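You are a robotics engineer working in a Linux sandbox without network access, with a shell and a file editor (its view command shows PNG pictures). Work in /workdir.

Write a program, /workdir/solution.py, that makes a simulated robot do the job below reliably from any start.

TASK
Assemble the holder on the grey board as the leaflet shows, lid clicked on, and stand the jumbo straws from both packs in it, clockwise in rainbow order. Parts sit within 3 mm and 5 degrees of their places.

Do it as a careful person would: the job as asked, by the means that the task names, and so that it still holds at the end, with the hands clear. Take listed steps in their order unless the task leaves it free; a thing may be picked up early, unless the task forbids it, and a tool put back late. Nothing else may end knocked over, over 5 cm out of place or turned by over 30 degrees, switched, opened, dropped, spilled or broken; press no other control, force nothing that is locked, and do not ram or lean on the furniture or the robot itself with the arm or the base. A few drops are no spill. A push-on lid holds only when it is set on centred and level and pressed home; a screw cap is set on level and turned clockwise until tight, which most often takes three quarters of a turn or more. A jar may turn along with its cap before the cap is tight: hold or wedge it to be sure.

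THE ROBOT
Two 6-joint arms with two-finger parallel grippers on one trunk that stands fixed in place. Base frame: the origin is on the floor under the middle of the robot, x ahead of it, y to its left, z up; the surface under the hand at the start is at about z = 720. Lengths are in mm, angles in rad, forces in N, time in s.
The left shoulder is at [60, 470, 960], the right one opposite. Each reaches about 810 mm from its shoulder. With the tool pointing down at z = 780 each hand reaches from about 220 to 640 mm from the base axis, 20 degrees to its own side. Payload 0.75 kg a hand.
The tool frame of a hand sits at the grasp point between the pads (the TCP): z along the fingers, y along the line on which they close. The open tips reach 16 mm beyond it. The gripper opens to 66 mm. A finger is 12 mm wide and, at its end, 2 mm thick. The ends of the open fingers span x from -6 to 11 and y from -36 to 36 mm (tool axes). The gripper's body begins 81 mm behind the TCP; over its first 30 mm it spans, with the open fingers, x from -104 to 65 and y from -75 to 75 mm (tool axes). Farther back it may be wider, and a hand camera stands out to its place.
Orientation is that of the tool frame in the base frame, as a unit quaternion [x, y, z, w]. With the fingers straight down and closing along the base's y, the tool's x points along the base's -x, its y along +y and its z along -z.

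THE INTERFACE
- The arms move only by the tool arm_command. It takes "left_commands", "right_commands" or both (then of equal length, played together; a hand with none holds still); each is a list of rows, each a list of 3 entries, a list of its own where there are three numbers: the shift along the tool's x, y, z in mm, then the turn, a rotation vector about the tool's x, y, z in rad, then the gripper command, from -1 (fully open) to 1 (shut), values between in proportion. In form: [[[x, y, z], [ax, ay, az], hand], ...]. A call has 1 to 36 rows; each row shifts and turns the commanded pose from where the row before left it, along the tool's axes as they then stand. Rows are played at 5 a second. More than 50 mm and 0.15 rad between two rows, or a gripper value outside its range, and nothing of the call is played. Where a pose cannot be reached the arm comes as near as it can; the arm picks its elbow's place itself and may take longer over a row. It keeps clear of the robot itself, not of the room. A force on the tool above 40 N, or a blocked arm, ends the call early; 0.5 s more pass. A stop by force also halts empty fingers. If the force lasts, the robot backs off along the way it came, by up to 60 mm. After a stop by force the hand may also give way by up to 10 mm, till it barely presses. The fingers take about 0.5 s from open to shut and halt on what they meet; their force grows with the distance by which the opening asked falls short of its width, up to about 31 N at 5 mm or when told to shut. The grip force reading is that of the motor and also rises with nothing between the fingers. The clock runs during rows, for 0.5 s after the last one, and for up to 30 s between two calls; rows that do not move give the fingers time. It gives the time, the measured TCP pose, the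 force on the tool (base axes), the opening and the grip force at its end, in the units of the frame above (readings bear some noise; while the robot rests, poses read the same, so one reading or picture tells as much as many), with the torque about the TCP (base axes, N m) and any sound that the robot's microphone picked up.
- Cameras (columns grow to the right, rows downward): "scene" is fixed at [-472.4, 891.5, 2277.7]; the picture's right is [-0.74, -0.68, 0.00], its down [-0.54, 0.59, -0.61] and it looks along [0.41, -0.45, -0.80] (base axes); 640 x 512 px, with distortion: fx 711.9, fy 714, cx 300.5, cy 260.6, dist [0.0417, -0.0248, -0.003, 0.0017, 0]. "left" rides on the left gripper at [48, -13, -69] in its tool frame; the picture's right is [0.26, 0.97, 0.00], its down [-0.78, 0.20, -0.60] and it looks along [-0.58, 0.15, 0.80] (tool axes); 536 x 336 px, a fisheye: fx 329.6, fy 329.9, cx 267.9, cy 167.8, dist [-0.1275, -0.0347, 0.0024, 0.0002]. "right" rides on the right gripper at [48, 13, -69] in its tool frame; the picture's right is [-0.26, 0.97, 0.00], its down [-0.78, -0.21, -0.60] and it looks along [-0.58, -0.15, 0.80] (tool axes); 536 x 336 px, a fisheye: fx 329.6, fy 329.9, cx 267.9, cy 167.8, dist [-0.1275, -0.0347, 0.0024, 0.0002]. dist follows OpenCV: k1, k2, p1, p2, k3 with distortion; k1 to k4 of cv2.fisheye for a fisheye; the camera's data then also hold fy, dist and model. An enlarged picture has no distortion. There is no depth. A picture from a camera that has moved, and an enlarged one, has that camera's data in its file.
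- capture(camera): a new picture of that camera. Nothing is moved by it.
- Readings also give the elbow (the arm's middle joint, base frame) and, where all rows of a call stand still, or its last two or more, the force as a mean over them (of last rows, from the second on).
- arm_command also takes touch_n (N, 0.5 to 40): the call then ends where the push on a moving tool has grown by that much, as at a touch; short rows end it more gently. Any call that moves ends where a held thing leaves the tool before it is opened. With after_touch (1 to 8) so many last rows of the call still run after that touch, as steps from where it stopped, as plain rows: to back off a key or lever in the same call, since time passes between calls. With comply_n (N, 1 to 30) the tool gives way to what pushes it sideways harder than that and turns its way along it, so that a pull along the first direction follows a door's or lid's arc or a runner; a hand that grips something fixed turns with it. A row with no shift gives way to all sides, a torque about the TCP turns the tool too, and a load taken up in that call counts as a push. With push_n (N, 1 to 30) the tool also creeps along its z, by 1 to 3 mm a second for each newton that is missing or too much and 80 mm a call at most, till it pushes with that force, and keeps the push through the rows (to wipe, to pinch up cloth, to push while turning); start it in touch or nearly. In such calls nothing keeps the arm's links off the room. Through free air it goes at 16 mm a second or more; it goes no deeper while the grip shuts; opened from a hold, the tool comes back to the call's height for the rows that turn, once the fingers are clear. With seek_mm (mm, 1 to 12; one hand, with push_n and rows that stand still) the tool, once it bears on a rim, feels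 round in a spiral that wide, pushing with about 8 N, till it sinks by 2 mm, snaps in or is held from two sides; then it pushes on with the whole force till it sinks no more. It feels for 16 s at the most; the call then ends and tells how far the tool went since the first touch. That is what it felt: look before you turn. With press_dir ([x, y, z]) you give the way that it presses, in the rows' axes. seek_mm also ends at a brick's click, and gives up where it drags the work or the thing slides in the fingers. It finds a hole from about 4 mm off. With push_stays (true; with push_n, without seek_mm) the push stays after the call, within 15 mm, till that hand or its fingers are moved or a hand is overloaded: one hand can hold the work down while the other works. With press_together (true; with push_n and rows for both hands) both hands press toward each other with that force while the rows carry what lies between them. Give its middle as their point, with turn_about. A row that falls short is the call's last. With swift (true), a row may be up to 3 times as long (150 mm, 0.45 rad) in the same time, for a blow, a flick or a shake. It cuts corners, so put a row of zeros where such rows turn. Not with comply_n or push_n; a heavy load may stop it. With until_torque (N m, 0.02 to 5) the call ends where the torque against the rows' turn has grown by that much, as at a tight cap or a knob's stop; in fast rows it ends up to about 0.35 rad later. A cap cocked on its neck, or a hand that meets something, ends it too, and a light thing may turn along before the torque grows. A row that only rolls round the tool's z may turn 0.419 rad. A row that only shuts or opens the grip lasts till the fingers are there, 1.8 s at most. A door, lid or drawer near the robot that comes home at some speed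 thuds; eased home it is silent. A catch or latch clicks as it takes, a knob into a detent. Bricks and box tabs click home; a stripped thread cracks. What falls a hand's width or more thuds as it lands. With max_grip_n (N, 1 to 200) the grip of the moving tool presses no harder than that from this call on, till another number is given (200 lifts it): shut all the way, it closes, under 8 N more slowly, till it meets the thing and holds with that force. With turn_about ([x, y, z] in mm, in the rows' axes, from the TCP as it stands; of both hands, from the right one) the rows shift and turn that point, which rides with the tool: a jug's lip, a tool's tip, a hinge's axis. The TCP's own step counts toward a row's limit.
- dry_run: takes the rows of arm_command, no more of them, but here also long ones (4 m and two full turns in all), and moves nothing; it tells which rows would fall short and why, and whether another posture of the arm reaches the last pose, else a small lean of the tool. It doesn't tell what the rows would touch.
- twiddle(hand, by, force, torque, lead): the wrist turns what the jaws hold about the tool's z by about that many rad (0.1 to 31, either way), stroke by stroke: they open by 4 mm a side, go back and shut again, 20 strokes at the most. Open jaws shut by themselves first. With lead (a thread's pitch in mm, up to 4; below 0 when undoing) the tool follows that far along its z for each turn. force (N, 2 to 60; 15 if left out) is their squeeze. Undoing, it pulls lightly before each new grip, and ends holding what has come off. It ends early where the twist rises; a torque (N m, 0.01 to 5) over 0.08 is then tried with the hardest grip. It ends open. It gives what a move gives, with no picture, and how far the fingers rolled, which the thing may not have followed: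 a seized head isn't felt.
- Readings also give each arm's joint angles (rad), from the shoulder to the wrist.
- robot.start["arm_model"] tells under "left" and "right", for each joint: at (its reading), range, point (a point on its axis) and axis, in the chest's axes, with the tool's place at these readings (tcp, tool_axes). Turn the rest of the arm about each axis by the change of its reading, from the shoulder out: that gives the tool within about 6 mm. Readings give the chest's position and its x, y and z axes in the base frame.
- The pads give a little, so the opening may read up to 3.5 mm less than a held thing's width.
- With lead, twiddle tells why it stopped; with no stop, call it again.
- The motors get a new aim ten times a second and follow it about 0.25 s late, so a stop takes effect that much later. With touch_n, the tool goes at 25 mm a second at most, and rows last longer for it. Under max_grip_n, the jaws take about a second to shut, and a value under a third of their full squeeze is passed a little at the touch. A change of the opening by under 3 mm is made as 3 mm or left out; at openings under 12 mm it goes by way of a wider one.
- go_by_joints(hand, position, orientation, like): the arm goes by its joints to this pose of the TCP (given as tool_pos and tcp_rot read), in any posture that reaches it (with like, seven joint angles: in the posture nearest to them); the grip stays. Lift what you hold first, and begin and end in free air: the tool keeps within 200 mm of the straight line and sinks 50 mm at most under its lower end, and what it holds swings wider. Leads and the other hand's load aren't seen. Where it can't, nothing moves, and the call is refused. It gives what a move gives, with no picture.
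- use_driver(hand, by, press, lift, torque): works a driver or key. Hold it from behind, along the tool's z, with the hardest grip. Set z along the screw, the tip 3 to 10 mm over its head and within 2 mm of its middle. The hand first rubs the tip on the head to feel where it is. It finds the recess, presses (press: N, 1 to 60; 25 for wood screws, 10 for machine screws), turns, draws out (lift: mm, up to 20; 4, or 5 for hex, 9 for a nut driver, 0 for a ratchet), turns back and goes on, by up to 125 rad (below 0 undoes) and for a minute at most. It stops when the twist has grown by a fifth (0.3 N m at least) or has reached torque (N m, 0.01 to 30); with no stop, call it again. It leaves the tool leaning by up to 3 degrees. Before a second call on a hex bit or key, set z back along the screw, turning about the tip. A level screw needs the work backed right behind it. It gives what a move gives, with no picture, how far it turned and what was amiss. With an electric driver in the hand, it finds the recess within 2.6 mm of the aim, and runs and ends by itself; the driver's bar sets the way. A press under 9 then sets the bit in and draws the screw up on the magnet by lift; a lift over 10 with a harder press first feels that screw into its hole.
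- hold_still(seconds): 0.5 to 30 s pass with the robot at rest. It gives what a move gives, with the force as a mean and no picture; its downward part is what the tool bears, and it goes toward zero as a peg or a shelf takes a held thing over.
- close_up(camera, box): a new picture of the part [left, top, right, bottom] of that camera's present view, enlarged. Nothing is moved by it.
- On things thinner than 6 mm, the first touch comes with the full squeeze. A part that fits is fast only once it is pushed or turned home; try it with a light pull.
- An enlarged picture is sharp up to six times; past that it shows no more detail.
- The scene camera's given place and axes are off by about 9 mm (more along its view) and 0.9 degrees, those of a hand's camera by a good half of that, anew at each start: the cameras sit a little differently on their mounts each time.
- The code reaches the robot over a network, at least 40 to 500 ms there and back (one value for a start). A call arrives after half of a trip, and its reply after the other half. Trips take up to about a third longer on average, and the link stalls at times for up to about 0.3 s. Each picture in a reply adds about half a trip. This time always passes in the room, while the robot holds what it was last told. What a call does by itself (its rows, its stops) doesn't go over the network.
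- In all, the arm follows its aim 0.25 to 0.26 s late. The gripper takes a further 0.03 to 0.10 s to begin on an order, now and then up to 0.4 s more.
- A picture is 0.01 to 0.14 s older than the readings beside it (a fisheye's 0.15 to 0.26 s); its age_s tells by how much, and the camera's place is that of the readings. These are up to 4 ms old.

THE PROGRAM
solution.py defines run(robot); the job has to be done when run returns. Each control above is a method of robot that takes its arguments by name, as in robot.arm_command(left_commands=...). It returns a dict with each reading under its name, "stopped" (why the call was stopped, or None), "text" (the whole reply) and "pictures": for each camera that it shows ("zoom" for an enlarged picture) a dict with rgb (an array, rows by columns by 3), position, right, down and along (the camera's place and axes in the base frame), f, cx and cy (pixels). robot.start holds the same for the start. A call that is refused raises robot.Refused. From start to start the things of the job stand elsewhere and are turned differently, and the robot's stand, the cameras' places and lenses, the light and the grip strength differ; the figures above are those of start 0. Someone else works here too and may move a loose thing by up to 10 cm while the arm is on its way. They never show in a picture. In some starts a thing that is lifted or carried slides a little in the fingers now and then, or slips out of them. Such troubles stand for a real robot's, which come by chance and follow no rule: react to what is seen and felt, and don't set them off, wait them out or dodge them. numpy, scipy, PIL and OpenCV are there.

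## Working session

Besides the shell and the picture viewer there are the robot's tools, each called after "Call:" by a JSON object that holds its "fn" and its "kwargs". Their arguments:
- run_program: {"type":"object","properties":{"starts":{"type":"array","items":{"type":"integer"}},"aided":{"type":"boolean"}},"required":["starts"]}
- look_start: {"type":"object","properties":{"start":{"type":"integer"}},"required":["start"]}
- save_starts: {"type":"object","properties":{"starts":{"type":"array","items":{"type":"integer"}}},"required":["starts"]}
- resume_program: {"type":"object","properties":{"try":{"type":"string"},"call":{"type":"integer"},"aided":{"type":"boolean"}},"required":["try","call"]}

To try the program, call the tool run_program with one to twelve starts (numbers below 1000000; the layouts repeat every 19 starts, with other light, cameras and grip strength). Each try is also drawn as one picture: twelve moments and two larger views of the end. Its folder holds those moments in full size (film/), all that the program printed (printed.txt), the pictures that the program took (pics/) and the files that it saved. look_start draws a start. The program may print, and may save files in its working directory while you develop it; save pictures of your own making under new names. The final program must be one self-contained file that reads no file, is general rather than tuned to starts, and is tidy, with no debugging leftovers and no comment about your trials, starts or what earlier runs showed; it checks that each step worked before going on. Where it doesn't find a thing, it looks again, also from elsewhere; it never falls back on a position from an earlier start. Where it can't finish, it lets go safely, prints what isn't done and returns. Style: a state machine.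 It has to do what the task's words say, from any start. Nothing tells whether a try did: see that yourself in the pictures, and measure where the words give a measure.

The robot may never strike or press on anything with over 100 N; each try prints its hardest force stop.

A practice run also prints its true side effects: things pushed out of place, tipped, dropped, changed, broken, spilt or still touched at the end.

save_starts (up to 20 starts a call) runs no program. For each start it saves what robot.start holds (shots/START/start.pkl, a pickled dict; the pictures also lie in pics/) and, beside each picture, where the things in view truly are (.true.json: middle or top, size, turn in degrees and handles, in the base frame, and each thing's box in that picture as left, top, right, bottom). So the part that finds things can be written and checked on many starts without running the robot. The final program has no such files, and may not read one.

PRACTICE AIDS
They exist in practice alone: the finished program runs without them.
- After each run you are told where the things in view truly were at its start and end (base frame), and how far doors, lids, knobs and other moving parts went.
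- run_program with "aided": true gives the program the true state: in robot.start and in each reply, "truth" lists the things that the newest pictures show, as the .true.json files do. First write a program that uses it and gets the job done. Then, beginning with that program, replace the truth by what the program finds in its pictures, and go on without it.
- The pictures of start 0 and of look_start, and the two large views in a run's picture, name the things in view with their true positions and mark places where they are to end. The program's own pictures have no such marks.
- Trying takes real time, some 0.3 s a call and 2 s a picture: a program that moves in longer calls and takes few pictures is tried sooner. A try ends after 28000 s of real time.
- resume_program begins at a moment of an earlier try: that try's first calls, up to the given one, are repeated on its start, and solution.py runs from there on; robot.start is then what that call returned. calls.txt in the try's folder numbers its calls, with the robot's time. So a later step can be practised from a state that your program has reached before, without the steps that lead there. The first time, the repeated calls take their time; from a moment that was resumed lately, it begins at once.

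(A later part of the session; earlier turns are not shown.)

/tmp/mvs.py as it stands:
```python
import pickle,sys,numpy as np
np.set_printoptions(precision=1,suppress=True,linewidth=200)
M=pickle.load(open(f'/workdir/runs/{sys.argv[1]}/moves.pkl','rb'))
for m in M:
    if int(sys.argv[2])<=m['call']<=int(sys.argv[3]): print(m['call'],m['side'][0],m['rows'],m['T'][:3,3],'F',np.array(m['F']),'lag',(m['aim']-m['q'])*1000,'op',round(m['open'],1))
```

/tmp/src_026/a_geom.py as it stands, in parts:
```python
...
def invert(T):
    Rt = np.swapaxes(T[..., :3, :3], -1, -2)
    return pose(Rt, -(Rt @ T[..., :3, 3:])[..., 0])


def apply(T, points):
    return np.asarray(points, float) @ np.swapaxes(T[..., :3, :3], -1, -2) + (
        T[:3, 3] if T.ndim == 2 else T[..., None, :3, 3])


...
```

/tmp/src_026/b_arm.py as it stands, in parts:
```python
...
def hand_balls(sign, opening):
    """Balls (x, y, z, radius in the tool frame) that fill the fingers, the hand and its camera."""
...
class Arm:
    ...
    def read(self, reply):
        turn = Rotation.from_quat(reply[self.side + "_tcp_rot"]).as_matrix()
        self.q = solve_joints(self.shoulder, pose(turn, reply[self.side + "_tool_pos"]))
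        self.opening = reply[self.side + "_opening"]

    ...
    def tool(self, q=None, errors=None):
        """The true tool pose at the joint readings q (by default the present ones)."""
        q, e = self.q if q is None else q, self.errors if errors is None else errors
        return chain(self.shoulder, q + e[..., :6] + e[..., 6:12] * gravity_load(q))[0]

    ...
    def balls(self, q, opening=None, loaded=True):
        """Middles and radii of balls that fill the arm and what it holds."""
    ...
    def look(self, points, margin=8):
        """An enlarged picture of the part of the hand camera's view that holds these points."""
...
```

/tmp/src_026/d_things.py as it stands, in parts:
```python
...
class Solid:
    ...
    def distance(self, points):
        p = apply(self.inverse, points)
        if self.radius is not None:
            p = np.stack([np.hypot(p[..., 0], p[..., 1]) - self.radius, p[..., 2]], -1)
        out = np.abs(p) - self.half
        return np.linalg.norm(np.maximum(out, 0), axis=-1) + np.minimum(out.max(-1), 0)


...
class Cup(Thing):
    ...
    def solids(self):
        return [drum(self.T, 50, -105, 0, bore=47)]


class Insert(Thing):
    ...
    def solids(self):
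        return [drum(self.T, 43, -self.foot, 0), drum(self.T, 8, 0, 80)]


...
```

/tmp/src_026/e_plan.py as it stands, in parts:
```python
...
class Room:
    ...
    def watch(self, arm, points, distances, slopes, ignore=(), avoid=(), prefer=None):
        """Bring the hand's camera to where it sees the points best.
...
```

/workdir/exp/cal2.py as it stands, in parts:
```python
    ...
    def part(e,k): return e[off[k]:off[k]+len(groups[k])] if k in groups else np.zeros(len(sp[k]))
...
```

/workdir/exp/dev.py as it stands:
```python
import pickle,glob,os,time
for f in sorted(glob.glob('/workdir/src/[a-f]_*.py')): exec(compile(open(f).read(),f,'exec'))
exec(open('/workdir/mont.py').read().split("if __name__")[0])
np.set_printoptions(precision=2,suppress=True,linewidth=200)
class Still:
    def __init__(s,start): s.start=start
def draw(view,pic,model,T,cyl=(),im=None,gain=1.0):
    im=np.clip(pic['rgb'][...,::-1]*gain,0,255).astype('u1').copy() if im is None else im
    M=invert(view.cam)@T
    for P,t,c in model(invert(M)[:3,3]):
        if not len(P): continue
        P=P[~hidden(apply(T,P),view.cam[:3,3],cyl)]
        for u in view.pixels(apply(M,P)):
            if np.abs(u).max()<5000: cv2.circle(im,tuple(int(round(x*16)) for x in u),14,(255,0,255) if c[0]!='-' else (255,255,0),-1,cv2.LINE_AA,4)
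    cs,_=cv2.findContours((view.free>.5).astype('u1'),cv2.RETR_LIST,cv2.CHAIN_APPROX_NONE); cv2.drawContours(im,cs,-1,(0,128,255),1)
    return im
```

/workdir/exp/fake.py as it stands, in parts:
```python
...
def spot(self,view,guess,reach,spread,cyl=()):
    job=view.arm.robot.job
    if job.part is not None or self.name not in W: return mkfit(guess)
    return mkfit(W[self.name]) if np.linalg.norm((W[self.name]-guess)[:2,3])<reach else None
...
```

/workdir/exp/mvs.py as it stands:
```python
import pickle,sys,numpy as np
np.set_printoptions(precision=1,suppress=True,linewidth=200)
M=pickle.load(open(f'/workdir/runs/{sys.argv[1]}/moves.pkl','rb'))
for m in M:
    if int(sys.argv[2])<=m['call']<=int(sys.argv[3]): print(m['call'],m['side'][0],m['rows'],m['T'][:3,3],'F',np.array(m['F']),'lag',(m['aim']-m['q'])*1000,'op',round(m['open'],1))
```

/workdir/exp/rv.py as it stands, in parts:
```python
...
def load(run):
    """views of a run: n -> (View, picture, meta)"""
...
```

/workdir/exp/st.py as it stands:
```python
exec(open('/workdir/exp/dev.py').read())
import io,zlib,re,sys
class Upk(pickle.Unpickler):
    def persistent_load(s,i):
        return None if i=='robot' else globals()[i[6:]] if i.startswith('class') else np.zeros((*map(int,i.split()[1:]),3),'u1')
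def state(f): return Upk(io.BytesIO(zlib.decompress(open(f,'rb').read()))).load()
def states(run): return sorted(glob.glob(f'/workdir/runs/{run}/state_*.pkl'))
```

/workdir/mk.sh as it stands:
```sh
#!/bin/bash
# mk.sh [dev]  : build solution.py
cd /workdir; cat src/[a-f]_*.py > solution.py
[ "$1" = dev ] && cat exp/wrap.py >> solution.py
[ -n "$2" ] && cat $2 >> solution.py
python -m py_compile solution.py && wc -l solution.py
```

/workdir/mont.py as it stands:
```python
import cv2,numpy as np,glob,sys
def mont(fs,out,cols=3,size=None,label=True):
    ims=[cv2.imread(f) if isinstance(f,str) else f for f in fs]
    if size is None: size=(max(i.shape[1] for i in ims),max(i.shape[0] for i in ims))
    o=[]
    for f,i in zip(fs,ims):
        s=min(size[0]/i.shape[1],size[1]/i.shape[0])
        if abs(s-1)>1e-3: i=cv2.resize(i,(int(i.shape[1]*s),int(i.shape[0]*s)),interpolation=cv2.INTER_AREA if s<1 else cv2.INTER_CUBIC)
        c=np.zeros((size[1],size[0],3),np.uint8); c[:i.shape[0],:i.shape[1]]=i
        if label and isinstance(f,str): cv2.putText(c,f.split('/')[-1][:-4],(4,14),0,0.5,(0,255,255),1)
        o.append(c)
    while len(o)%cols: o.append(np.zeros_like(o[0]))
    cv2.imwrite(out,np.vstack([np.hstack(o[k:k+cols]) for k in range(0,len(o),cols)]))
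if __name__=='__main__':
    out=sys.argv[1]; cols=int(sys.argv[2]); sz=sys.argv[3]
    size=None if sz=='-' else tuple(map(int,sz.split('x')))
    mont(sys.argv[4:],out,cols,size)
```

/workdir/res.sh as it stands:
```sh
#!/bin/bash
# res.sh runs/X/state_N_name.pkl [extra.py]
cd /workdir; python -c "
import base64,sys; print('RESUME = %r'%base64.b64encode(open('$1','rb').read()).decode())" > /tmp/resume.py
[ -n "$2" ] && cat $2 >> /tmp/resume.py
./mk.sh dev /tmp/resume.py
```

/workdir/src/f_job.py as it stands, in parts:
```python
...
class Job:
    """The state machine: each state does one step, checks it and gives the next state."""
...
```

```bash
cd /workdir && grep -h -B9 "does not go into" runs/026_start{30,35,25}/log.txt | grep -v "^--" | cut -c1-170 | head -75
```

```text
[492]   settle True in 0: [-0.2  1.3 -0.9] -> [-0.2  1.3 -0.9]
[492] == stand_straw yellow straw of the left pack t=877
[496]   settle False in 3: [ 0.6  2.6 -0.9] -> [ 1.6 -0.4 -0.6]
[498]   v90 right track lid: ok share 0.85 n 137 at [298.6 -11.6 846.7] off [ 0.1  0.2 -0.5  0.1 -1.4  0.2] 0.1s
[498]   fit/stand_straw v[90] share 0.97 n 86 off [-0.  -0.   0.  -0.1  0.3  0. ]
[499]   settle False in 1: [-0.2  1.3 -3.9] -> [-2.2  3.4 -2.3]
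[501]   settle False in 2: [-2.2  3.4 -4.1] -> [ 1.2 -0.8  0.7]
[503]   settle True in 2: [ 1.2 -0.8 -1.1] -> [-0.6 -0.2  0.6]
[504]   settle False in 0: [-2.1  3.1 -6.5] -> [-2.1  3.1 -6.5]
[504]   SETBACK the yellow straw of the left pack does not go into its hole
[686]   settle True in 0: [-0.7 -1.7  1.3] -> [-0.7 -1.7  1.3]
[686] == stand_straw green straw of the right pack t=1214
[690]   settle False in 3: [ 2.1 -2.5 -1.6] -> [0.5 1.4 1.1]
[692]   v121 left track lid: ok share 0.88 n 209 at [301.4  10.3 846.2] off [ 0.  -0.1  0.1  0.8  0.7 -0.3] 0.1s
[692]   fit/stand_straw v[121] share 0.98 n 121 off [-0.1  0.  -0.   0.1  0.  -0. ]
[693]   settle False in 1: [ 0.3  0.8 -1.5] -> [-1.2 -0.8 -2.1]
[695]   settle False in 2: [-1.2 -0.8 -3.9] -> [ 1.6 -0.1  0.3]
[696]   settle True in 1: [ 1.6 -0.1 -1.5] -> [ 0.1 -0.1 -0.4]
[697]   settle False in 0: [-1.4 -5.4 -6.6] -> [-1.4 -5.4 -6.6]
[697]   SETBACK the green straw of the right pack does not go into its hole
[425]   settle True in 0: [ 0.5 -0.1 -0.9] -> [ 0.5 -0.1 -0.9]
[425] == stand_straw orange straw of the right pack t=791
[427]   settle True in 1: [ 1.2  2.1 -1.1] -> [-0.7 -0.9 -0.5]
[429]   v81 left track lid: ok share 0.89 n 182 at [300.9 -67.1 845.3] off [-0.4 -0.3 -0.2  0.8 -0.1 -1.2] 0.1s
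[429]   fit/stand_straw v[81] share 1.00 n 61 off [ 0.   0.1 -0.  -0.2  0.  -0. ]
[430]   settle False in 1: [-0.7 -1.4 -2.3] -> [-0.4 -1.8 -0.7]
[432]   settle False in 2: [-0.4 -1.8 -2.5] -> [1.3 1.1 1.3]
[436]   settle True in 4: [ 1.3  1.1 -0.5] -> [ 0.5 -0.3 -0.6]
[437]   settle False in 0: [-2.2 -6.3 -6.9] -> [-2.2 -6.3 -6.9]
[437]   SETBACK the orange straw of the right pack does not go into its hole
[673]   settle True in 0: [ 0.  -1.1  0.2] -> [ 0.  -1.1  0.2]
[673] == stand_straw green straw of the right pack t=1225
[675]   settle True in 1: [ 1.8 -0.1  0.3] -> [-0.5  0.6  1.2]
[677]   v123 left track lid: ok share 0.92 n 197 at [305.3 -30.9 846.4] off [ 0.   0.1 -0.2 -0.9  0.2 -0.1] 0.1s
[677]   fit/stand_straw v[123] share 0.98 n 119 off [-0.1 -0.1 -0.   0.1 -0.7  0. ]
[678]   settle False in 1: [-1.3 -0.5 -1.2] -> [-1.4 -0.6 -1.3]
[680]   settle False in 2: [-1.4 -0.6 -3.1] -> [0.6 0.8 1. ]
[681]   settle True in 1: [ 0.6  0.8 -0.8] -> [ 0.  -0.1 -0.5]
[682]   settle False in 0: [-0.5 -5.3 -6.8] -> [-0.5 -5.3 -6.8]
[682]   SETBACK the green straw of the right pack does not go into its hole
[791]   settle False in 0: [ 1.8 -3.   1.8] -> [ 1.8 -3.   1.8]
[791] == stand_straw blue straw of the right pack t=1422
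[795]   settle True in 3: [1.5 0.1 0.1] -> [ 0.5 -0.3 -0.7]
[797]   v143 left track lid: ok share 0.89 n 182 at [305.7 -31.4 846.1] off [-0.  -0.2 -0.3  0.9  1.2 -0.4] 0.1s
[797]   fit/stand_straw v[143] share 0.96 n 118 off [ 0.   0.   0.  -0.4 -0.4  0. ]
[798]   settle False in 1: [ 0.6 -0.6 -2.4] -> [ 1.1 -0.2  0.2]
[800]   settle True in 2: [ 1.1 -0.2 -1.6] -> [ 0.5 -0.5  0.3]
[803]   settle True in 3: [ 0.5 -0.5 -1.5] -> [-0.7 -0.2  0. ]
[804]   settle False in 0: [ 0.5 -4.6 -7. ] -> [ 0.5 -4.6 -7. ]
[804]   SETBACK the blue straw of the right pack does not go into its hole
[615]   settle False in 0: [-1.2  0.1 -2.8] -> [-1.2  0.1 -2.8]
[615] == stand_straw green straw of the left pack t=1229
[617]   settle True in 1: [2.5 0.4 0.2] -> [ 0.9 -0.3  1.1]
[619]   v115 right track lid: ok share 0.74 n 107 at [318.4 -43.1 845.6] off [-0.1 -0.1  1.1 -1.9 -0.9 -0.9] 0.1s
[619]   fit/stand_straw v[115] share 0.93 n 53 off [-0.   0.2  0.  -0.9 -0.6  0. ]
[620]   settle False in 1: [ 0.7  0.1 -1.1] -> [-0.1  1.  -1.2]
[622]   settle False in 2: [-0.1  1.  -3. ] -> [-0.  -0.7  1. ]
[624]   settle True in 2: [-0.  -0.7 -0.8] -> [ 0.4 -0.6  0.6]
[625]   settle False in 0: [ 0.4  2.9 -7. ] -> [ 0.4  2.9 -7. ]
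[625]   SETBACK the green straw of the left pack does not go into its hole
[640]   settle True in 0: [-0.6  0.7  1.4] -> [-0.6  0.7  1.4]
[640] == stand_straw green straw of the left pack t=1283
[644]   settle False in 3: [ 2.7  1.6 -3.3] -> [ 0.  -1.7  2.8]
[646]   v119 right track lid: ok share 0.88 n 127 at [319.5 -44.8 845.3] off [ 0.1  0.   0.3 -0.1  0.5 -1.2] 0.1s
[646]   fit/stand_straw v[119] share 0.90 n 111 off [ 0.1 -0.1  0.  -0.1  0.2  0. ]
[647]   settle True in 1: [ 0.7 -1.2  0.8] -> [-0.2  0.4 -0.3]
[649]   settle False in 2: [-0.2  0.4 -2.1] -> [ 1.8 -1.8  2.5]
[652]   settle True in 3: [ 1.8 -1.8  0.7] -> [-0.   0.3  1.1]
[653]   settle False in 0: [-0.4  3.  -5.3] -> [-0.4  3.  -5.3]
[653]   SETBACK the green straw of the left pack does not go into its hole
```

```bash
cd /workdir && cat > exp/clr.py <<'E'
exec(open('/workdir/exp/st.py').read())
np.set_printoptions(precision=1)
run=sys.argv[1]; c1=int(sys.argv[2]); S=states(run); M=pickle.load(open(f'/workdir/runs/{run}/moves.pkl','rb'))
calls=[int(os.path.basename(f).split('_')[1]) for f in S]
i0=max(i for i,f in enumerate(S) if calls[i]<c1 and f.endswith(('check_straw.pkl','check_lid.pkl')))
for i in range(i0,len(S)):
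    if calls[i]>=c1: break
    job,name,_=state(S[i]); best=[]
    for m in M:
        if calls[i]<m['call']<=calls[i+1]:
            arm=job.left if m['side']=='left' else job.right
            q=np.linspace(m['q0'],m['q'],12); P,r=arm.balls(q,opening=m['open'],loaded=bool(m['held']))
            for k,s in enumerate(job.lid.solids()):
                d=s.distance(P)-r; t,b=np.unravel_index(d.argmin(),d.shape); best.append((round(d.min(),1),m['call'],m['side'],'solid',k,'ball',int(b),P[t,b],np.array(m['F'])))
    best.sort(key=lambda b:b[0]); print(calls[i],name,*(best[0] if best else ''))
print(len(hand_balls(1,10)), job.lid.T[:3,3])
E
for a in "29 632" "30 665" "35 646" "25 728" "25 223" "25 497" "31 625"; do set -- $a; echo "-- $1"; python exp/clr.py 026_start$1 $2 2>&1 | grep -v choose | cut -c1-150; done | head -60; sed -n '/^class Lid/,/^class Straw/p' src/d_things.py
```

```text
-- 29
604 check_straw
606 grip_straw 44.0 607 left solid 8 ball 0 [292.3  96.2 984.5] [ 0.9 -0.5 -2.6]
620 draw_straw 13.3 629 right solid 5 ball 59 [282.7  -5.5 949.6] [ 0.   1.2 -4.5]
629 carry 20.8 632 right solid 8 ball 74 [241.8 114.8 950.7] [0.2 0.9 1.9]
63 [294.6  85.9 846.5]
-- 30
638 check_straw
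640 grip_straw 42.1 641 left solid 2 ball 12 [308.1   6.1 987.2] [ 1.6  0.2 -2.7]
652 draw_straw 31.7 662 right solid 0 ball 60 [ 263.6 -112.1  824.5] [ 0.   0.3 -4.6]
662 carry 20.9 665 right solid 8 ball 74 [247.6  19.9 947.3] [3.  3.8 0.9]
63 [299.6 -11.7 846.5]
-- 35
619 check_straw
621 grip_straw 39.2 622 left solid 2 ball 18 [314.  -44.9 987.7] [ 3.2 -1.6  0.7]
634 draw_straw 13.1 643 right solid 5 ball 59 [ 289.2 -156.2  949.6] [ 0.5  0.8 -4.2]
643 carry 17.7 644 right solid 0 ball 60 [ 268.4 -149.9  857.5] [ 1.4 -0.1 -2.9]
63 [300.4 -64.6 846.5]
-- 25
681 check_straw
683 grip_straw 44.1 684 left solid 2 ball 12 [326.4 -29.  988.5] [ 4.8 -1.4  1.5]
687 slide_pack 55.3 688 right solid 0 ball 60 [ 328.4 -174.4  851.7] [0.1 1.3 2. ]
703 grip_straw 66.1 707 right solid 0 ball 60 [ 310.  -183.1  866.4] [1.5 0.8 2.3]
716 draw_straw 13.7 726 right solid 5 ball 59 [ 298.5 -134.9  950.3] [ 1.5  2.2 -2.4]
726 carry 16.1 727 right solid 0 ball 60 [ 273.6 -122.4  852.8] [ 0.9  0.5 -2.9]
63 [320.  -44.6 846.5]
-- 25
193 check_lid 43.1 197 left solid 1 ball 0 [352.5   6.2 903.7] [1.  0.  1.8]
199 grip_straw 54.5 201 left solid 0 ball 0 [413.   47.5 874.6] [ 5.1 -4.1 -0.3]
211 draw_straw 23.3 221 left solid 0 ball 55 [310.2 108.7 846.1] [ 0.9 -0.1 -4.4]
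221 carry 28.2 222 left solid 0 ball 55 [308.3 107.9 867.8] [ 1.3 -1.2 -2.8]
63 [315.8  15.5 846.5]
-- 25
468 check_straw
470 grip_straw 40.8 471 right solid 4 ball 1 [344.7 -72.9 990.2] [ 0.3  0.7 -3.2]
484 draw_straw 39.7 495 left solid 0 ball 60 [290.6  82.1 828.6] [ 2.4 -2.  -4.4]
495 carry 20.2 497 left solid 5 ball 74 [282.1 -77.6 947.4] [-5.   3.8 -0.1]
63 [316.7 -29.7 846.5]
-- 31
598 check_straw
600 grip_straw 40.6 601 right solid 6 ball 1 [ 372.5 -115.6  983.8] [ 0.7 -0.1 -2.5]
612 draw_straw 23.4 619 left solid 0 ball 60 [403.   36.6 800.9] [-4.9  6.8  2.5]
623 carry 23.0 625 left solid 0 ball 79 [338.1 -39.3 864.2] [ 7.  -5.8  0.1]
63 [411.9 -61.4 846.5]
class Lid(Thing):
    """The origin is in the top face, under the flower."""

    name, foot, period, least_share = "lid", 22.6, np.pi / 6, 0.55
    seated, on_cup, clicked = Cup.height + 15.5, False, False
    marks = circle(56.0, -5.0, 8)[0]
    holes = ring(36.1, 12)
    flower = ((upright(0, 0, 0), 15.5, 18.0),)
    bulk = ((upright(0, 0, -foot), 55.0, foot),)
    balls = np.c_[ring(42.5, 16), np.tile([-11.3, 11.3], (16, 1))]
    handle, width, squeeze = 13.5, 26.0, 200

    def __init__(self):
        self.straws = {}    # the colour that stands in each hole

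    @property
    def height(self):
        return self.seated if self.on_cup else BOARD + self.foot

    def hole(self, k):
        return apply(self.T, [*self.holes[k], 0])

    def posts(self, but=None):
        """The standing straws in its own frame, as cylinders wide enough to allow for their lean."""
        return [(upright(*self.holes[k], 0), 7.5, STRAW_TOP - self.seated) for k in self.straws if k != but]

    def standing(self, but=None):
        return [(self.T @ T, radius, length) for T, radius, length in self.posts(but)]

    def outline(self, eye):
        sides = [rim(eye, 53.5, -2.1, True, 90, "holder"), rim(eye, 53.5, -self.foot, False, 90, "holder")]
        middle = [loop(circle(13.0, 16.0, 36)[0], "light"), loop(circle(5.8, 17.6, 36)[0], "yellow")]
        return without(without(sides, eye, self.flower) + middle, eye, self.posts()) + self.straw_feet(eye)

    def straw_feet(self, eye):
        return [edge for k, colour in self.straws.items() for edge in without(
            placed(straw_model(colour, 3, 30), upright(*self.holes[k], 0), eye), eye, self.posts(k))]

    def edges(self, eye):
        bores, out, along = circle(6.71, -1.2, 18, self.holes)
        sight = unit(eye - bores)
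        clear = (sight * out).sum(1) < 0.8 * sight[:, 2]
        petals = np.stack([ring(12.05, 12), ring(14.27, 12, np.pi / 12)], 1).reshape(24, 2)
        corners = np.c_[petals, np.full(24, 16.2)]
        sides = np.roll(corners, -1, 0) - corners
        away = (np.cross(sides, UP) * (eye - corners)).sum(1) < 0
        flat = [(bores[clear], along[clear], "-holder"), rim(eye, 53.3, -2.13, True, 90, "holder")]
        own = without(flat, eye, self.flower) + [((corners + sides / 2)[away], unit(sides)[away], "-holder")]
        if self.on_cup:
            own += without(placed(Cup.wall, upright(0, 0, Cup.height - self.seated), eye), eye, self.bulk)
        elif eye[2] < np.hypot(*eye[:2]):
            own += [rim(eye, 53.3, -self.foot, False, 90, "step"), *flanks(eye, 53.3, -19, -4, 6, "step")]
        return without(own, eye, self.posts()) + self.straw_feet(eye)

    def solids(self):
        return [drum(self.T, 54, BOARD - self.height, 0), drum(self.T, 15, 0, 19)] + [
            drum(T, radius, 0, length) for T, radius, length in self.standing()]


class Leaflet(Thing):
    """The origin is in the middle of the foot; x points away from the reader."""

    name, height, stride = "leaflet", TABLE, 4.0
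    turns = np.radians(np.arange(-12, 13, 3))
    distances, slopes = (430, 500, 570), (25, 35, 45, 55)
    # The printed face, with x to the reader's right and y up the sheet.
    face = pose(spin(2, -np.pi / 2) @ spin(0, np.pi / 3), [0, 0, 7.3])
    marks = apply(face, [[-175, 240, 0], [-175, 185, 0], [-50, 215, 0], [70, 240, 0], [160, 45, 0], [95, 20, 0]])
    # Its largest figures: middle, half sizes and squareness.
    figures = ((-151, 214.2, 21.8, 30.6, 2.8), (-50.3, 214.2, 21.7, 30.5, 2.8),
               (50.3, 214.2, 18, 30.7, 3), (125.4, 43.2, 34.5, 34.5, 2))

    def outline(self, eye):
        out = ring(1.0, 48)
        shapes = [[u, v] + out * [a, b] / np.linalg.norm(out, power, axis=1)[:, None]
                  for u, v, a, b, power in self.figures]
        return [loop(apply(self.face, np.c_[shape, np.zeros(48)]), "-light") for shape in shapes]

    def solids(self):
        """The sheet with its stand, and the room behind it where other things stand."""
        return [block(self.T @ self.face, (-210, -9, -200), (210, 297, 0)),
                block(self.T, (150, -900, 0), (900, 900, 320)),
                block(self.T, (100, 210, 0), (900, 900, 200))]


def straw_model(colour, first=0.0, last=STRAW_LENGTH):
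    """The silhouette of part of a straw. The origin is at its top, z runs to its tip."""
    def edges(eye):
        ends = [rim(eye, STRAW_RADIUS, z, z > 0, 24, colour) for z in (first, last) if z in (0, STRAW_LENGTH)]
        return ends + flanks(eye, STRAW_RADIUS, first, last, int((last - first) / 3), colour)
    return edges


class Straw(Thing):
```

```bash
cd /workdir && cat /tmp/fk.txt | cut -c1-200; cat > exp/clr2.py <<'E'
exec(open('/workdir/exp/st.py').read())
np.set_printoptions(precision=0)
rows=[]
for d in sorted(glob.glob(f'/workdir/runs/{sys.argv[1]}_start*')):
    run=os.path.basename(d); S=states(run); M=pickle.load(open(d+'/moves.pkl','rb')); calls=[int(os.path.basename(f).split('_')[1]) for f in S]
    for i,f in enumerate(S):
        if not f.endswith('draw_straw.pkl'): continue
        job,_,c0=state(f); arm=job.arm; c=job.lid.T[:3,3]
        nxt=[g for g in S[i+1:] if g.endswith(('straighten.pkl','recover.pkl'))]
        if not nxt: continue
        c2=state(nxt[0])[0].lid.T[:3,3]
        ms=[m for m in M if c0<m['call']<calls[i+1] and m['side']==arm.side]
        m=min(ms,key=lambda m:np.hypot(*(m['T'][:3,3]-c)[:2])); T=m['T']
        P,r=arm.balls(m['q'],opening=10,loaded=False); cl=min((s.distance(P)-r).min() for s in job.lid.solids())
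        rows.append((round(cl),run[-2:],c0,arm.side[0],job.part.colour[:3],'moved',(c2-c)[:2],'tcp-dist',round(np.hypot(*(T[:3,3]-c)[:2])),'old',apply(invert(T),c),'new',apply(invert(T),c2),'toolz',np.degrees(np.arcsin(T[:2,2]))))
for r in sorted(rows,key=lambda r:r[0])[:32]: print(*r)
print([r[:3] for r in rows if np.abs(r[6]).max()>4])
E
python exp/clr2.py 026 2>&1 | head -40
```

```text
14 25 716 r gre moved [ 1. 43.] tcp-dist 163 old [ 103.   58. -151.] new [ 144.   67. -164.] toolz [-10. -17.]
14 29 620 r gre moved [ 1. 25.] tcp-dist 177 old [ 111.   46. -164.] new [ 134.   51. -174.] toolz [-10. -22.]
14 35 634 r gre moved [ 5. 33.] tcp-dist 173 old [ 115.   32. -161.] new [ 146.   36. -174.] toolz [-13. -20.]
15 32 220 l red moved [ -1. -33.] tcp-dist 159 old [ 117.  -57. -136.] new [ 149.  -61. -144.] toolz [ 2. 15.]
16 25 549 r yel moved [ 1. -1.] tcp-dist 139 old [ 138.  -12. -100.] new [ 137.  -11. -100.] toolz [ 0. -0.]
16 30 268 r red moved [-0. -1.] tcp-dist 149 old [ 129.  -22. -125.] new [ 127.  -22. -124.] toolz [ -0. -10.]
16 35 848 l pur moved [-2.  1.] tcp-dist 157 old [ 134.  -31. -127.] new [ 133.  -28. -127.] toolz [-0. 10.]
17 20 559 l gre moved [1. 0.] tcp-dist 143 old [143. -18. -98.] new [142. -19. -98.] toolz [ 0. -0.]
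17 28 386 r ora moved [-0. -0.] tcp-dist 168 old [ 119.   36. -151.] new [ 119.   36. -151.] toolz [  7. -19.]
17 29 791 l pur moved [-1. -1.] tcp-dist 145 old [ 143.    2. -103.] new [ 144.    3. -103.] toolz [-14.   1.]
18 25 845 r blu moved [ 1. -2.] tcp-dist 169 old [ 119.   42. -150.] new [ 117.   43. -149.] toolz [  4. -20.]
18 30 839 l pur moved [1. 0.] tcp-dist 143 old [ 143.    5. -100.] new [ 143.    5. -100.] toolz [-0.  0.]
20 23 212 l red moved [1. 2.] tcp-dist 146 old [ 144.    1. -103.] new [ 142.   -0. -103.] toolz [14. -0.]
20 23 268 r red moved [-1. -1.] tcp-dist 164 old [ 133.    3. -137.] new [ 132.    2. -136.] toolz [ -0. -15.]
20 25 301 r red moved [ 0. -1.] tcp-dist 160 old [ 131.   50. -125.] new [ 131.   51. -125.] toolz [  2. -10.]
20 29 463 l yel moved [ 0. -0.] tcp-dist 176 old [ 118.  -30. -162.] new [ 118.  -31. -162.] toolz [-12.  21.]
20 29 517 r yel moved [-0.  0.] tcp-dist 163 old [ 130.   -9. -140.] new [ 130.   -9. -140.] toolz [  3. -15.]
20 30 475 l yel moved [0. 1.] tcp-dist 167 old [ 133.   -1. -142.] new [ 132.   -2. -142.] toolz [-15.  14.]
20 30 548 r yel moved [ 1. -1.] tcp-dist 164 old [ 133.    1. -136.] new [ 131.    2. -136.] toolz [  2. -15.]
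21 20 349 l ora moved [1. 1.] tcp-dist 144 old [145.   9. -98.] new [144.   8. -98.] toolz [ 0. -1.]
21 31 275 r red moved [-0. -1.] tcp-dist 155 old [ 103.  -45. -145.] new [ 102.  -46. -145.] toolz [ 14. -14.]
21 31 433 r ora moved [ 0. -1.] tcp-dist 170 old [ 115.   60. -150.] new [ 114.   60. -149.] toolz [ 11. -16.]
21 31 937 r pur moved [-1. -2.] tcp-dist 166 old [ 134.   20. -139.] new [ 133.   18. -139.] toolz [19. -8.]
22 20 799 l pur moved [-0. -0.] tcp-dist 158 old [ 119.  -75. -124.] new [ 119.  -75. -124.] toolz [ 2. 10.]
22 25 430 r ora moved [ 1. -1.] tcp-dist 166 old [ 118.  -41. -150.] new [ 117.  -40. -149.] toolz [ 15. -13.]
22 29 569 l gre moved [-0. -1.] tcp-dist 169 old [ 123.   18. -152.] new [ 124.   18. -152.] toolz [ 2. 20.]
22 35 264 r red moved [ 1. -1.] tcp-dist 143 old [ 120.  -57. -114.] new [ 120.  -56. -114.] toolz [-15.  -8.]
23 19 593 l gre moved [0. 1.] tcp-dist 169 old [ 124.   16. -151.] new [ 124.   16. -151.] toolz [ 0. 20.]
23 19 794 l pur moved [-1.  2.] tcp-dist 174 old [ 128.  -29. -153.] new [ 126.  -28. -152.] toolz [-1. 20.]
23 31 353 l ora moved [0. 1.] tcp-dist 174 old [ 127.   -5. -156.] new [ 126.   -5. -155.] toolz [ 2. 20.]
23 31 612 l gre moved [  1. -18.] tcp-dist 175 old [ 125.  -34. -155.] new [ 141.  -37. -161.] toolz [ 2. 20.]
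24 20 219 l red moved [1. 0.] tcp-dist 151 old [ 144.  -46. -100.] new [ 143.  -47. -100.] toolz [0. 0.]
[(47, '20', 717), (25, '25', 211), (41, '25', 484), (14, '25', 716), (39, '25', 786), (30, '27', 645), (14, '29', 620), (37, '29', 846), (32, '30', 652), (23, '31', 612), (15, '32', 220), (14, '35', 634)]
```

```bash
cd /workdir && cat > exp/x_w2.py <<'E'
def on_resume(job, name):
    A = job.arm; O = A.other
    c = job.lid.T[:3, 3]
    pts = c + np.array([[0, 50, 0], [0, -200, -100], [0, -120, 150], [0, 0, -100], [0, -50, 100]]) * [1, -A.sign, 1]
    job.room.watch(O, pts, (380, 440), (15, 25, 35), [job.lid], prefer=lambda q, cams: 20 * np.abs(cams[:, 1, 2]))
    n = [0]
    def shot(tag):
        n[0] += 1
        v = O.look(pts, 10)
        cv2.imwrite(f's{n[0]:02d}.png', np.clip(v.picture['rgb'][..., ::-1] * 1.5, 0, 255).astype('u1'))
        f = job.lid.spot(v, job.lid.T, 60, job.lid.resting)
        print('shot', n[0], tag, A.tool()[:3, 3], f and f.T[:3, 3])
    shot('start')
    op = Job.pull
    def pull(self, stops):
        for T in stops:
            op(self, [T]); shot('pull')
    Job.pull = pull
    Job.stayed = lambda s, x: True
    def carry(self):
        shot('lifted'); return None
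    Job.carry = carry
E
cat /tmp/fk.txt | cut -c1-220; ./res.sh runs/026_start35/state_0634_draw_straw.pkl exp/x_w2.py
```

```text
1981 solution.py
```

Call:
{"fn": "resume_program", "kwargs": {"try": "026_start35", "call": 634}}

```text
start 35: the program ran to its end; ended at 1087 s after 21 calls; force stops 0; side effects: sh green2 is still touched; picture: runs/028_start35/film.png
truly, at the start (base frame, mm): straw holder middle [300.0, -66.0, 778.0], turned -89.0 degrees; drain insert middle [302.0, -201.0, 770.0], turned -89.0 degrees; jumbo straw middle [286.0, 291.0, 737.0], turned 105.0 degrees; jumbo straw middle [313.0, 298.0, 737.0], turned 105.0 degrees; jumbo straw middle [340.0, 306.0, 737.0], turned 105.0 degrees; jumbo straw middle [367.0, 313.0, 737.0], turned 105.0 degrees; jumbo straw middle [394.0, 320.0, 737.0], turned 105.0 degrees; jumbo straw middle [421.0, 328.0, 737.0], turned 105.0 degrees; jumbo straw middle [262.0, -395.0, 737.0], turned -97.0 degrees; jumbo straw middle [290.0, -398.0, 737.0], turned -97.0 degrees; jumbo straw middle [318.0, -402.0, 737.0], turned -97.0 degrees; jumbo straw middle [345.0, -405.0, 737.0], turned -97.0 degrees; jumbo straw middle [373.0, -408.0, 737.0], turned -97.0 degrees; jumbo straw middle [401.0, -412.0, 737.0], turned -97.0 degrees; holder lid middle [297.0, 71.0, 746.0], turned -89.0 degrees; straw holder leaflet middle [525.0, -50.0, 853.0], turned -90.0 degrees
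truly, at the end (base frame, mm): straw holder middle [300.0, -65.0, 778.0], turned -89.0 degrees; drain insert middle [299.0, -65.0, 775.0], turned -89.0 degrees; jumbo straw middle [282.0, -96.0, 844.0], turned -108.0 degrees; jumbo straw middle [274.0, 317.0, 737.0], turned -108.0 degrees; jumbo straw middle [336.0, -65.0, 844.0], turned -100.0 degrees; jumbo straw middle [264.0, -66.0, 844.0], turned -109.0 degrees; jumbo straw middle [317.0, -97.0, 844.0], turned -109.0 degrees; jumbo straw middle [387.0, 317.0, 737.0], turned 113.0 degrees; jumbo straw middle [244.0, -319.0, 791.0], turned -161.0 degrees; jumbo straw middle [331.0, -82.0, 844.0], turned 79.0 degrees; jumbo straw middle [302.0, -423.0, 737.0], turned -25.0 degrees; jumbo straw middle [268.0, -84.0, 844.0], turned 100.0 degrees; jumbo straw middle [358.0, -422.0, 737.0], turned -52.0 degrees; jumbo straw middle [300.0, -101.0, 844.0], turned 100.0 degrees; holder lid middle [300.0, -65.0, 844.0], turned -89.0 degrees; parts board middle [300.0, -65.0, 723.0], turned -89.0 degrees
shot 1 start [ 241.5 -333.2  742.5] [300.5 -66.3 845.3]
shot 2 pull [ 242.1 -332.2  744.3] [300.8 -66.1 845.6]
shot 3 pull [ 244.4 -306.   746. ] [300.4 -66.3 845.3]
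shot 4 pull [ 243.2 -281.2  746.1] [300.7 -66.  845.3]
shot 5 pull [ 242.5 -253.3  745.7] [301.2 -65.5 845.6]
shot 6 pull [ 243.1 -227.2  747.4] [300.9 -65.7 845.4]
shot 7 lifted [ 242.  -227.8  796. ] [301.2 -65.5 845.7]
Not done: green straw of the right pack, blue straw of the left pack, blue straw of the right pack, purple straw of the left pack, purple straw of the right pack
calls 655 pictures 7 time 821
```

```bash
cd /workdir && python mont.py /tmp/m.png 3 600x600 runs/028_start35/s01.png runs/028_start35/s06.png runs/028_start35/s07.png; python exp/mvs.py 026_start35 640 649 | cut -c1-150; sed -n 640,650p runs/026_start35/calls.txt | cut -c1-150; printf 'def run(robot):\n    robot.capture(camera="scene")\n' > solution.py
```

```text
640 r 5 [ 242.5 -227.7  745.6] F [-1.7 -6.1  1.8] lag [ 4.5 -7.4 -3.7  5.6 -6.4 -0.5] op 11.1
643 r 5 [ 240.7 -227.   794.3] F [ 0.5  0.8 -4.2] lag [ -1.7 -32.4   2.7   2.8  -5.8  -0.6] op 11.1
644 r 7 [ 239.8 -225.6  922.9] F [ 1.4 -0.1 -2.9] lag [ -3.1 -32.7  -3.8  -0.9  -0.3  -5.2] op 11.1
645 r 18 [ 258.5  -42.1 1132. ] F [ 0.5  1.8 -2.8] lag [-11.  -31.8  -5.6  21.2   4.1 -15.8] op 11.1
646 r 4 [ 258.7  -44.3 1078.6] F [ 0.4 -0.6  2.2] lag [-9.1 -7.3  5.5 14.6  2.7 -8.3] op 11.1
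647 l 22 [ 195.5   40.2 1062.8] F [-1.7  4.3 -1.3] lag [ -2.   -6.9 -22.7  -0.1   2.5  -4.4] op 66.0
640 1066.6 s arm_command
641 1068.0 s hold_still
642 1068.0 s close_up
643 1069.8 s arm_command
644 1072.4 s arm_command
645 1076.5 s arm_command
646 1077.9 s arm_command
647 1083.0 s arm_command
648 1084.4 s hold_still
649 1084.5 s close_up
650 1088.2 s arm_command
```

Call:
{"fn": "resume_program", "kwargs": {"try": "026_start35", "call": 644}}

```text
start 35: the program ran to its end; ended at 1072 s after 1 calls; force stops 0; side effects: sh green2 is still touched; picture: runs/029_start35/film.png
truly, at the start (base frame, mm): straw holder middle [300.0, -66.0, 778.0], turned -89.0 degrees; drain insert middle [302.0, -201.0, 770.0], turned -89.0 degrees; jumbo straw middle [286.0, 291.0, 737.0], turned 105.0 degrees; jumbo straw middle [313.0, 298.0, 737.0], turned 105.0 degrees; jumbo straw middle [340.0, 306.0, 737.0], turned 105.0 degrees; jumbo straw middle [367.0, 313.0, 737.0], turned 105.0 degrees; jumbo straw middle [394.0, 320.0, 737.0], turned 105.0 degrees; jumbo straw middle [421.0, 328.0, 737.0], turned 105.0 degrees; jumbo straw middle [262.0, -395.0, 737.0], turned -97.0 degrees; jumbo straw middle [290.0, -398.0, 737.0], turned -97.0 degrees; jumbo straw middle [318.0, -402.0, 737.0], turned -97.0 degrees; jumbo straw middle [345.0, -405.0, 737.0], turned -97.0 degrees; jumbo straw middle [373.0, -408.0, 737.0], turned -97.0 degrees; jumbo straw middle [401.0, -412.0, 737.0], turned -97.0 degrees; holder lid middle [297.0, 71.0, 746.0], turned -89.0 degrees; straw holder leaflet middle [525.0, -50.0, 853.0], turned -90.0 degrees
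truly, at the end (base frame, mm): straw holder middle [304.0, -31.0, 778.0], turned -91.0 degrees; drain insert middle [304.0, -30.0, 775.0], turned -91.0 degrees; jumbo straw middle [285.0, -61.0, 844.0], turned -110.0 degrees; jumbo straw middle [274.0, 317.0, 737.0], turned -108.0 degrees; jumbo straw middle [340.0, -32.0, 844.0], turned -102.0 degrees; jumbo straw middle [269.0, -30.0, 844.0], turned -111.0 degrees; jumbo straw middle [321.0, -63.0, 844.0], turned -111.0 degrees; jumbo straw middle [387.0, 317.0, 737.0], turned 113.0 degrees; jumbo straw middle [243.0, -317.0, 919.0], turned -122.0 degrees; jumbo straw middle [335.0, -49.0, 844.0], turned 78.0 degrees; jumbo straw middle [302.0, -423.0, 737.0], turned 117.0 degrees; jumbo straw middle [272.0, -49.0, 844.0], turned 99.0 degrees; jumbo straw middle [358.0, -422.0, 737.0], turned -116.0 degrees; jumbo straw middle [303.0, -67.0, 844.0], turned 98.0 degrees; holder lid middle [304.0, -31.0, 844.0], turned -91.0 degrees; parts board middle [304.0, -30.0, 723.0], turned -91.0 degrees
```

View /tmp/m.png

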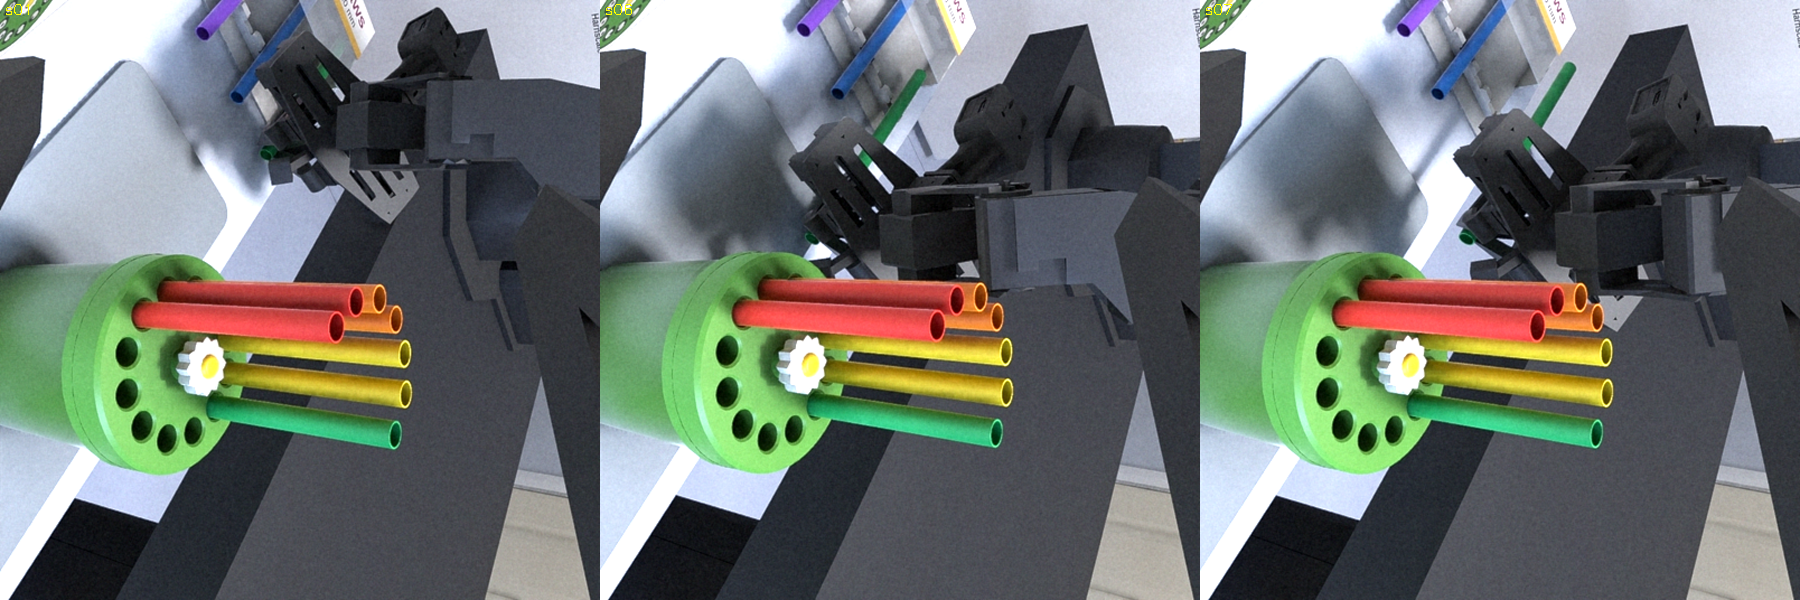

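Call:
{"fn": "resume_program", "kwargs": {"try": "026_start35", "call": 634}}

```text
start 35: the program ran to its end; ended at 1059 s after 1 calls; force stops 0; side effects: sh green2 is still touched; picture: runs/030_start35/film.png
truly, at the start (base frame, mm): straw holder middle [300.0, -66.0, 778.0], turned -89.0 degrees; drain insert middle [302.0, -201.0, 770.0], turned -89.0 degrees; jumbo straw middle [286.0, 291.0, 737.0], turned 105.0 degrees; jumbo straw middle [313.0, 298.0, 737.0], turned 105.0 degrees; jumbo straw middle [340.0, 306.0, 737.0], turned 105.0 degrees; jumbo straw middle [367.0, 313.0, 737.0], turned 105.0 degrees; jumbo straw middle [394.0, 320.0, 737.0], turned 105.0 degrees; jumbo straw middle [421.0, 328.0, 737.0], turned 105.0 degrees; jumbo straw middle [262.0, -395.0, 737.0], turned -97.0 degrees; jumbo straw middle [290.0, -398.0, 737.0], turned -97.0 degrees; jumbo straw middle [318.0, -402.0, 737.0], turned -97.0 degrees; jumbo straw middle [345.0, -405.0, 737.0], turned -97.0 degrees; jumbo straw middle [373.0, -408.0, 737.0], turned -97.0 degrees; jumbo straw middle [401.0, -412.0, 737.0], turned -97.0 degrees; holder lid middle [297.0, 71.0, 746.0], turned -89.0 degrees; straw holder leaflet middle [525.0, -50.0, 853.0], turned -90.0 degrees
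truly, at the end (base frame, mm): straw holder middle [300.0, -66.0, 778.0], turned -89.0 degrees; drain insert middle [299.0, -65.0, 775.0], turned -89.0 degrees; jumbo straw middle [282.0, -96.0, 844.0], turned -108.0 degrees; jumbo straw middle [274.0, 317.0, 737.0], turned -108.0 degrees; jumbo straw middle [336.0, -66.0, 844.0], turned -100.0 degrees; jumbo straw middle [264.0, -66.0, 844.0], turned -109.0 degrees; jumbo straw middle [317.0, -97.0, 844.0], turned -109.0 degrees; jumbo straw middle [387.0, 317.0, 737.0], turned 113.0 degrees; jumbo straw middle [245.0, -423.0, 737.0], turned -101.0 degrees; jumbo straw middle [331.0, -83.0, 844.0], turned 79.0 degrees; jumbo straw middle [302.0, -423.0, 737.0], turned -39.0 degrees; jumbo straw middle [268.0, -85.0, 844.0], turned 100.0 degrees; jumbo straw middle [358.0, -422.0, 737.0], turned -44.0 degrees; jumbo straw middle [300.0, -101.0, 844.0], turned 100.0 degrees; holder lid middle [300.0, -66.0, 844.0], turned -89.0 degrees; straw pack middle [316.0, -443.0, 735.0], turned -89.0 degrees
```

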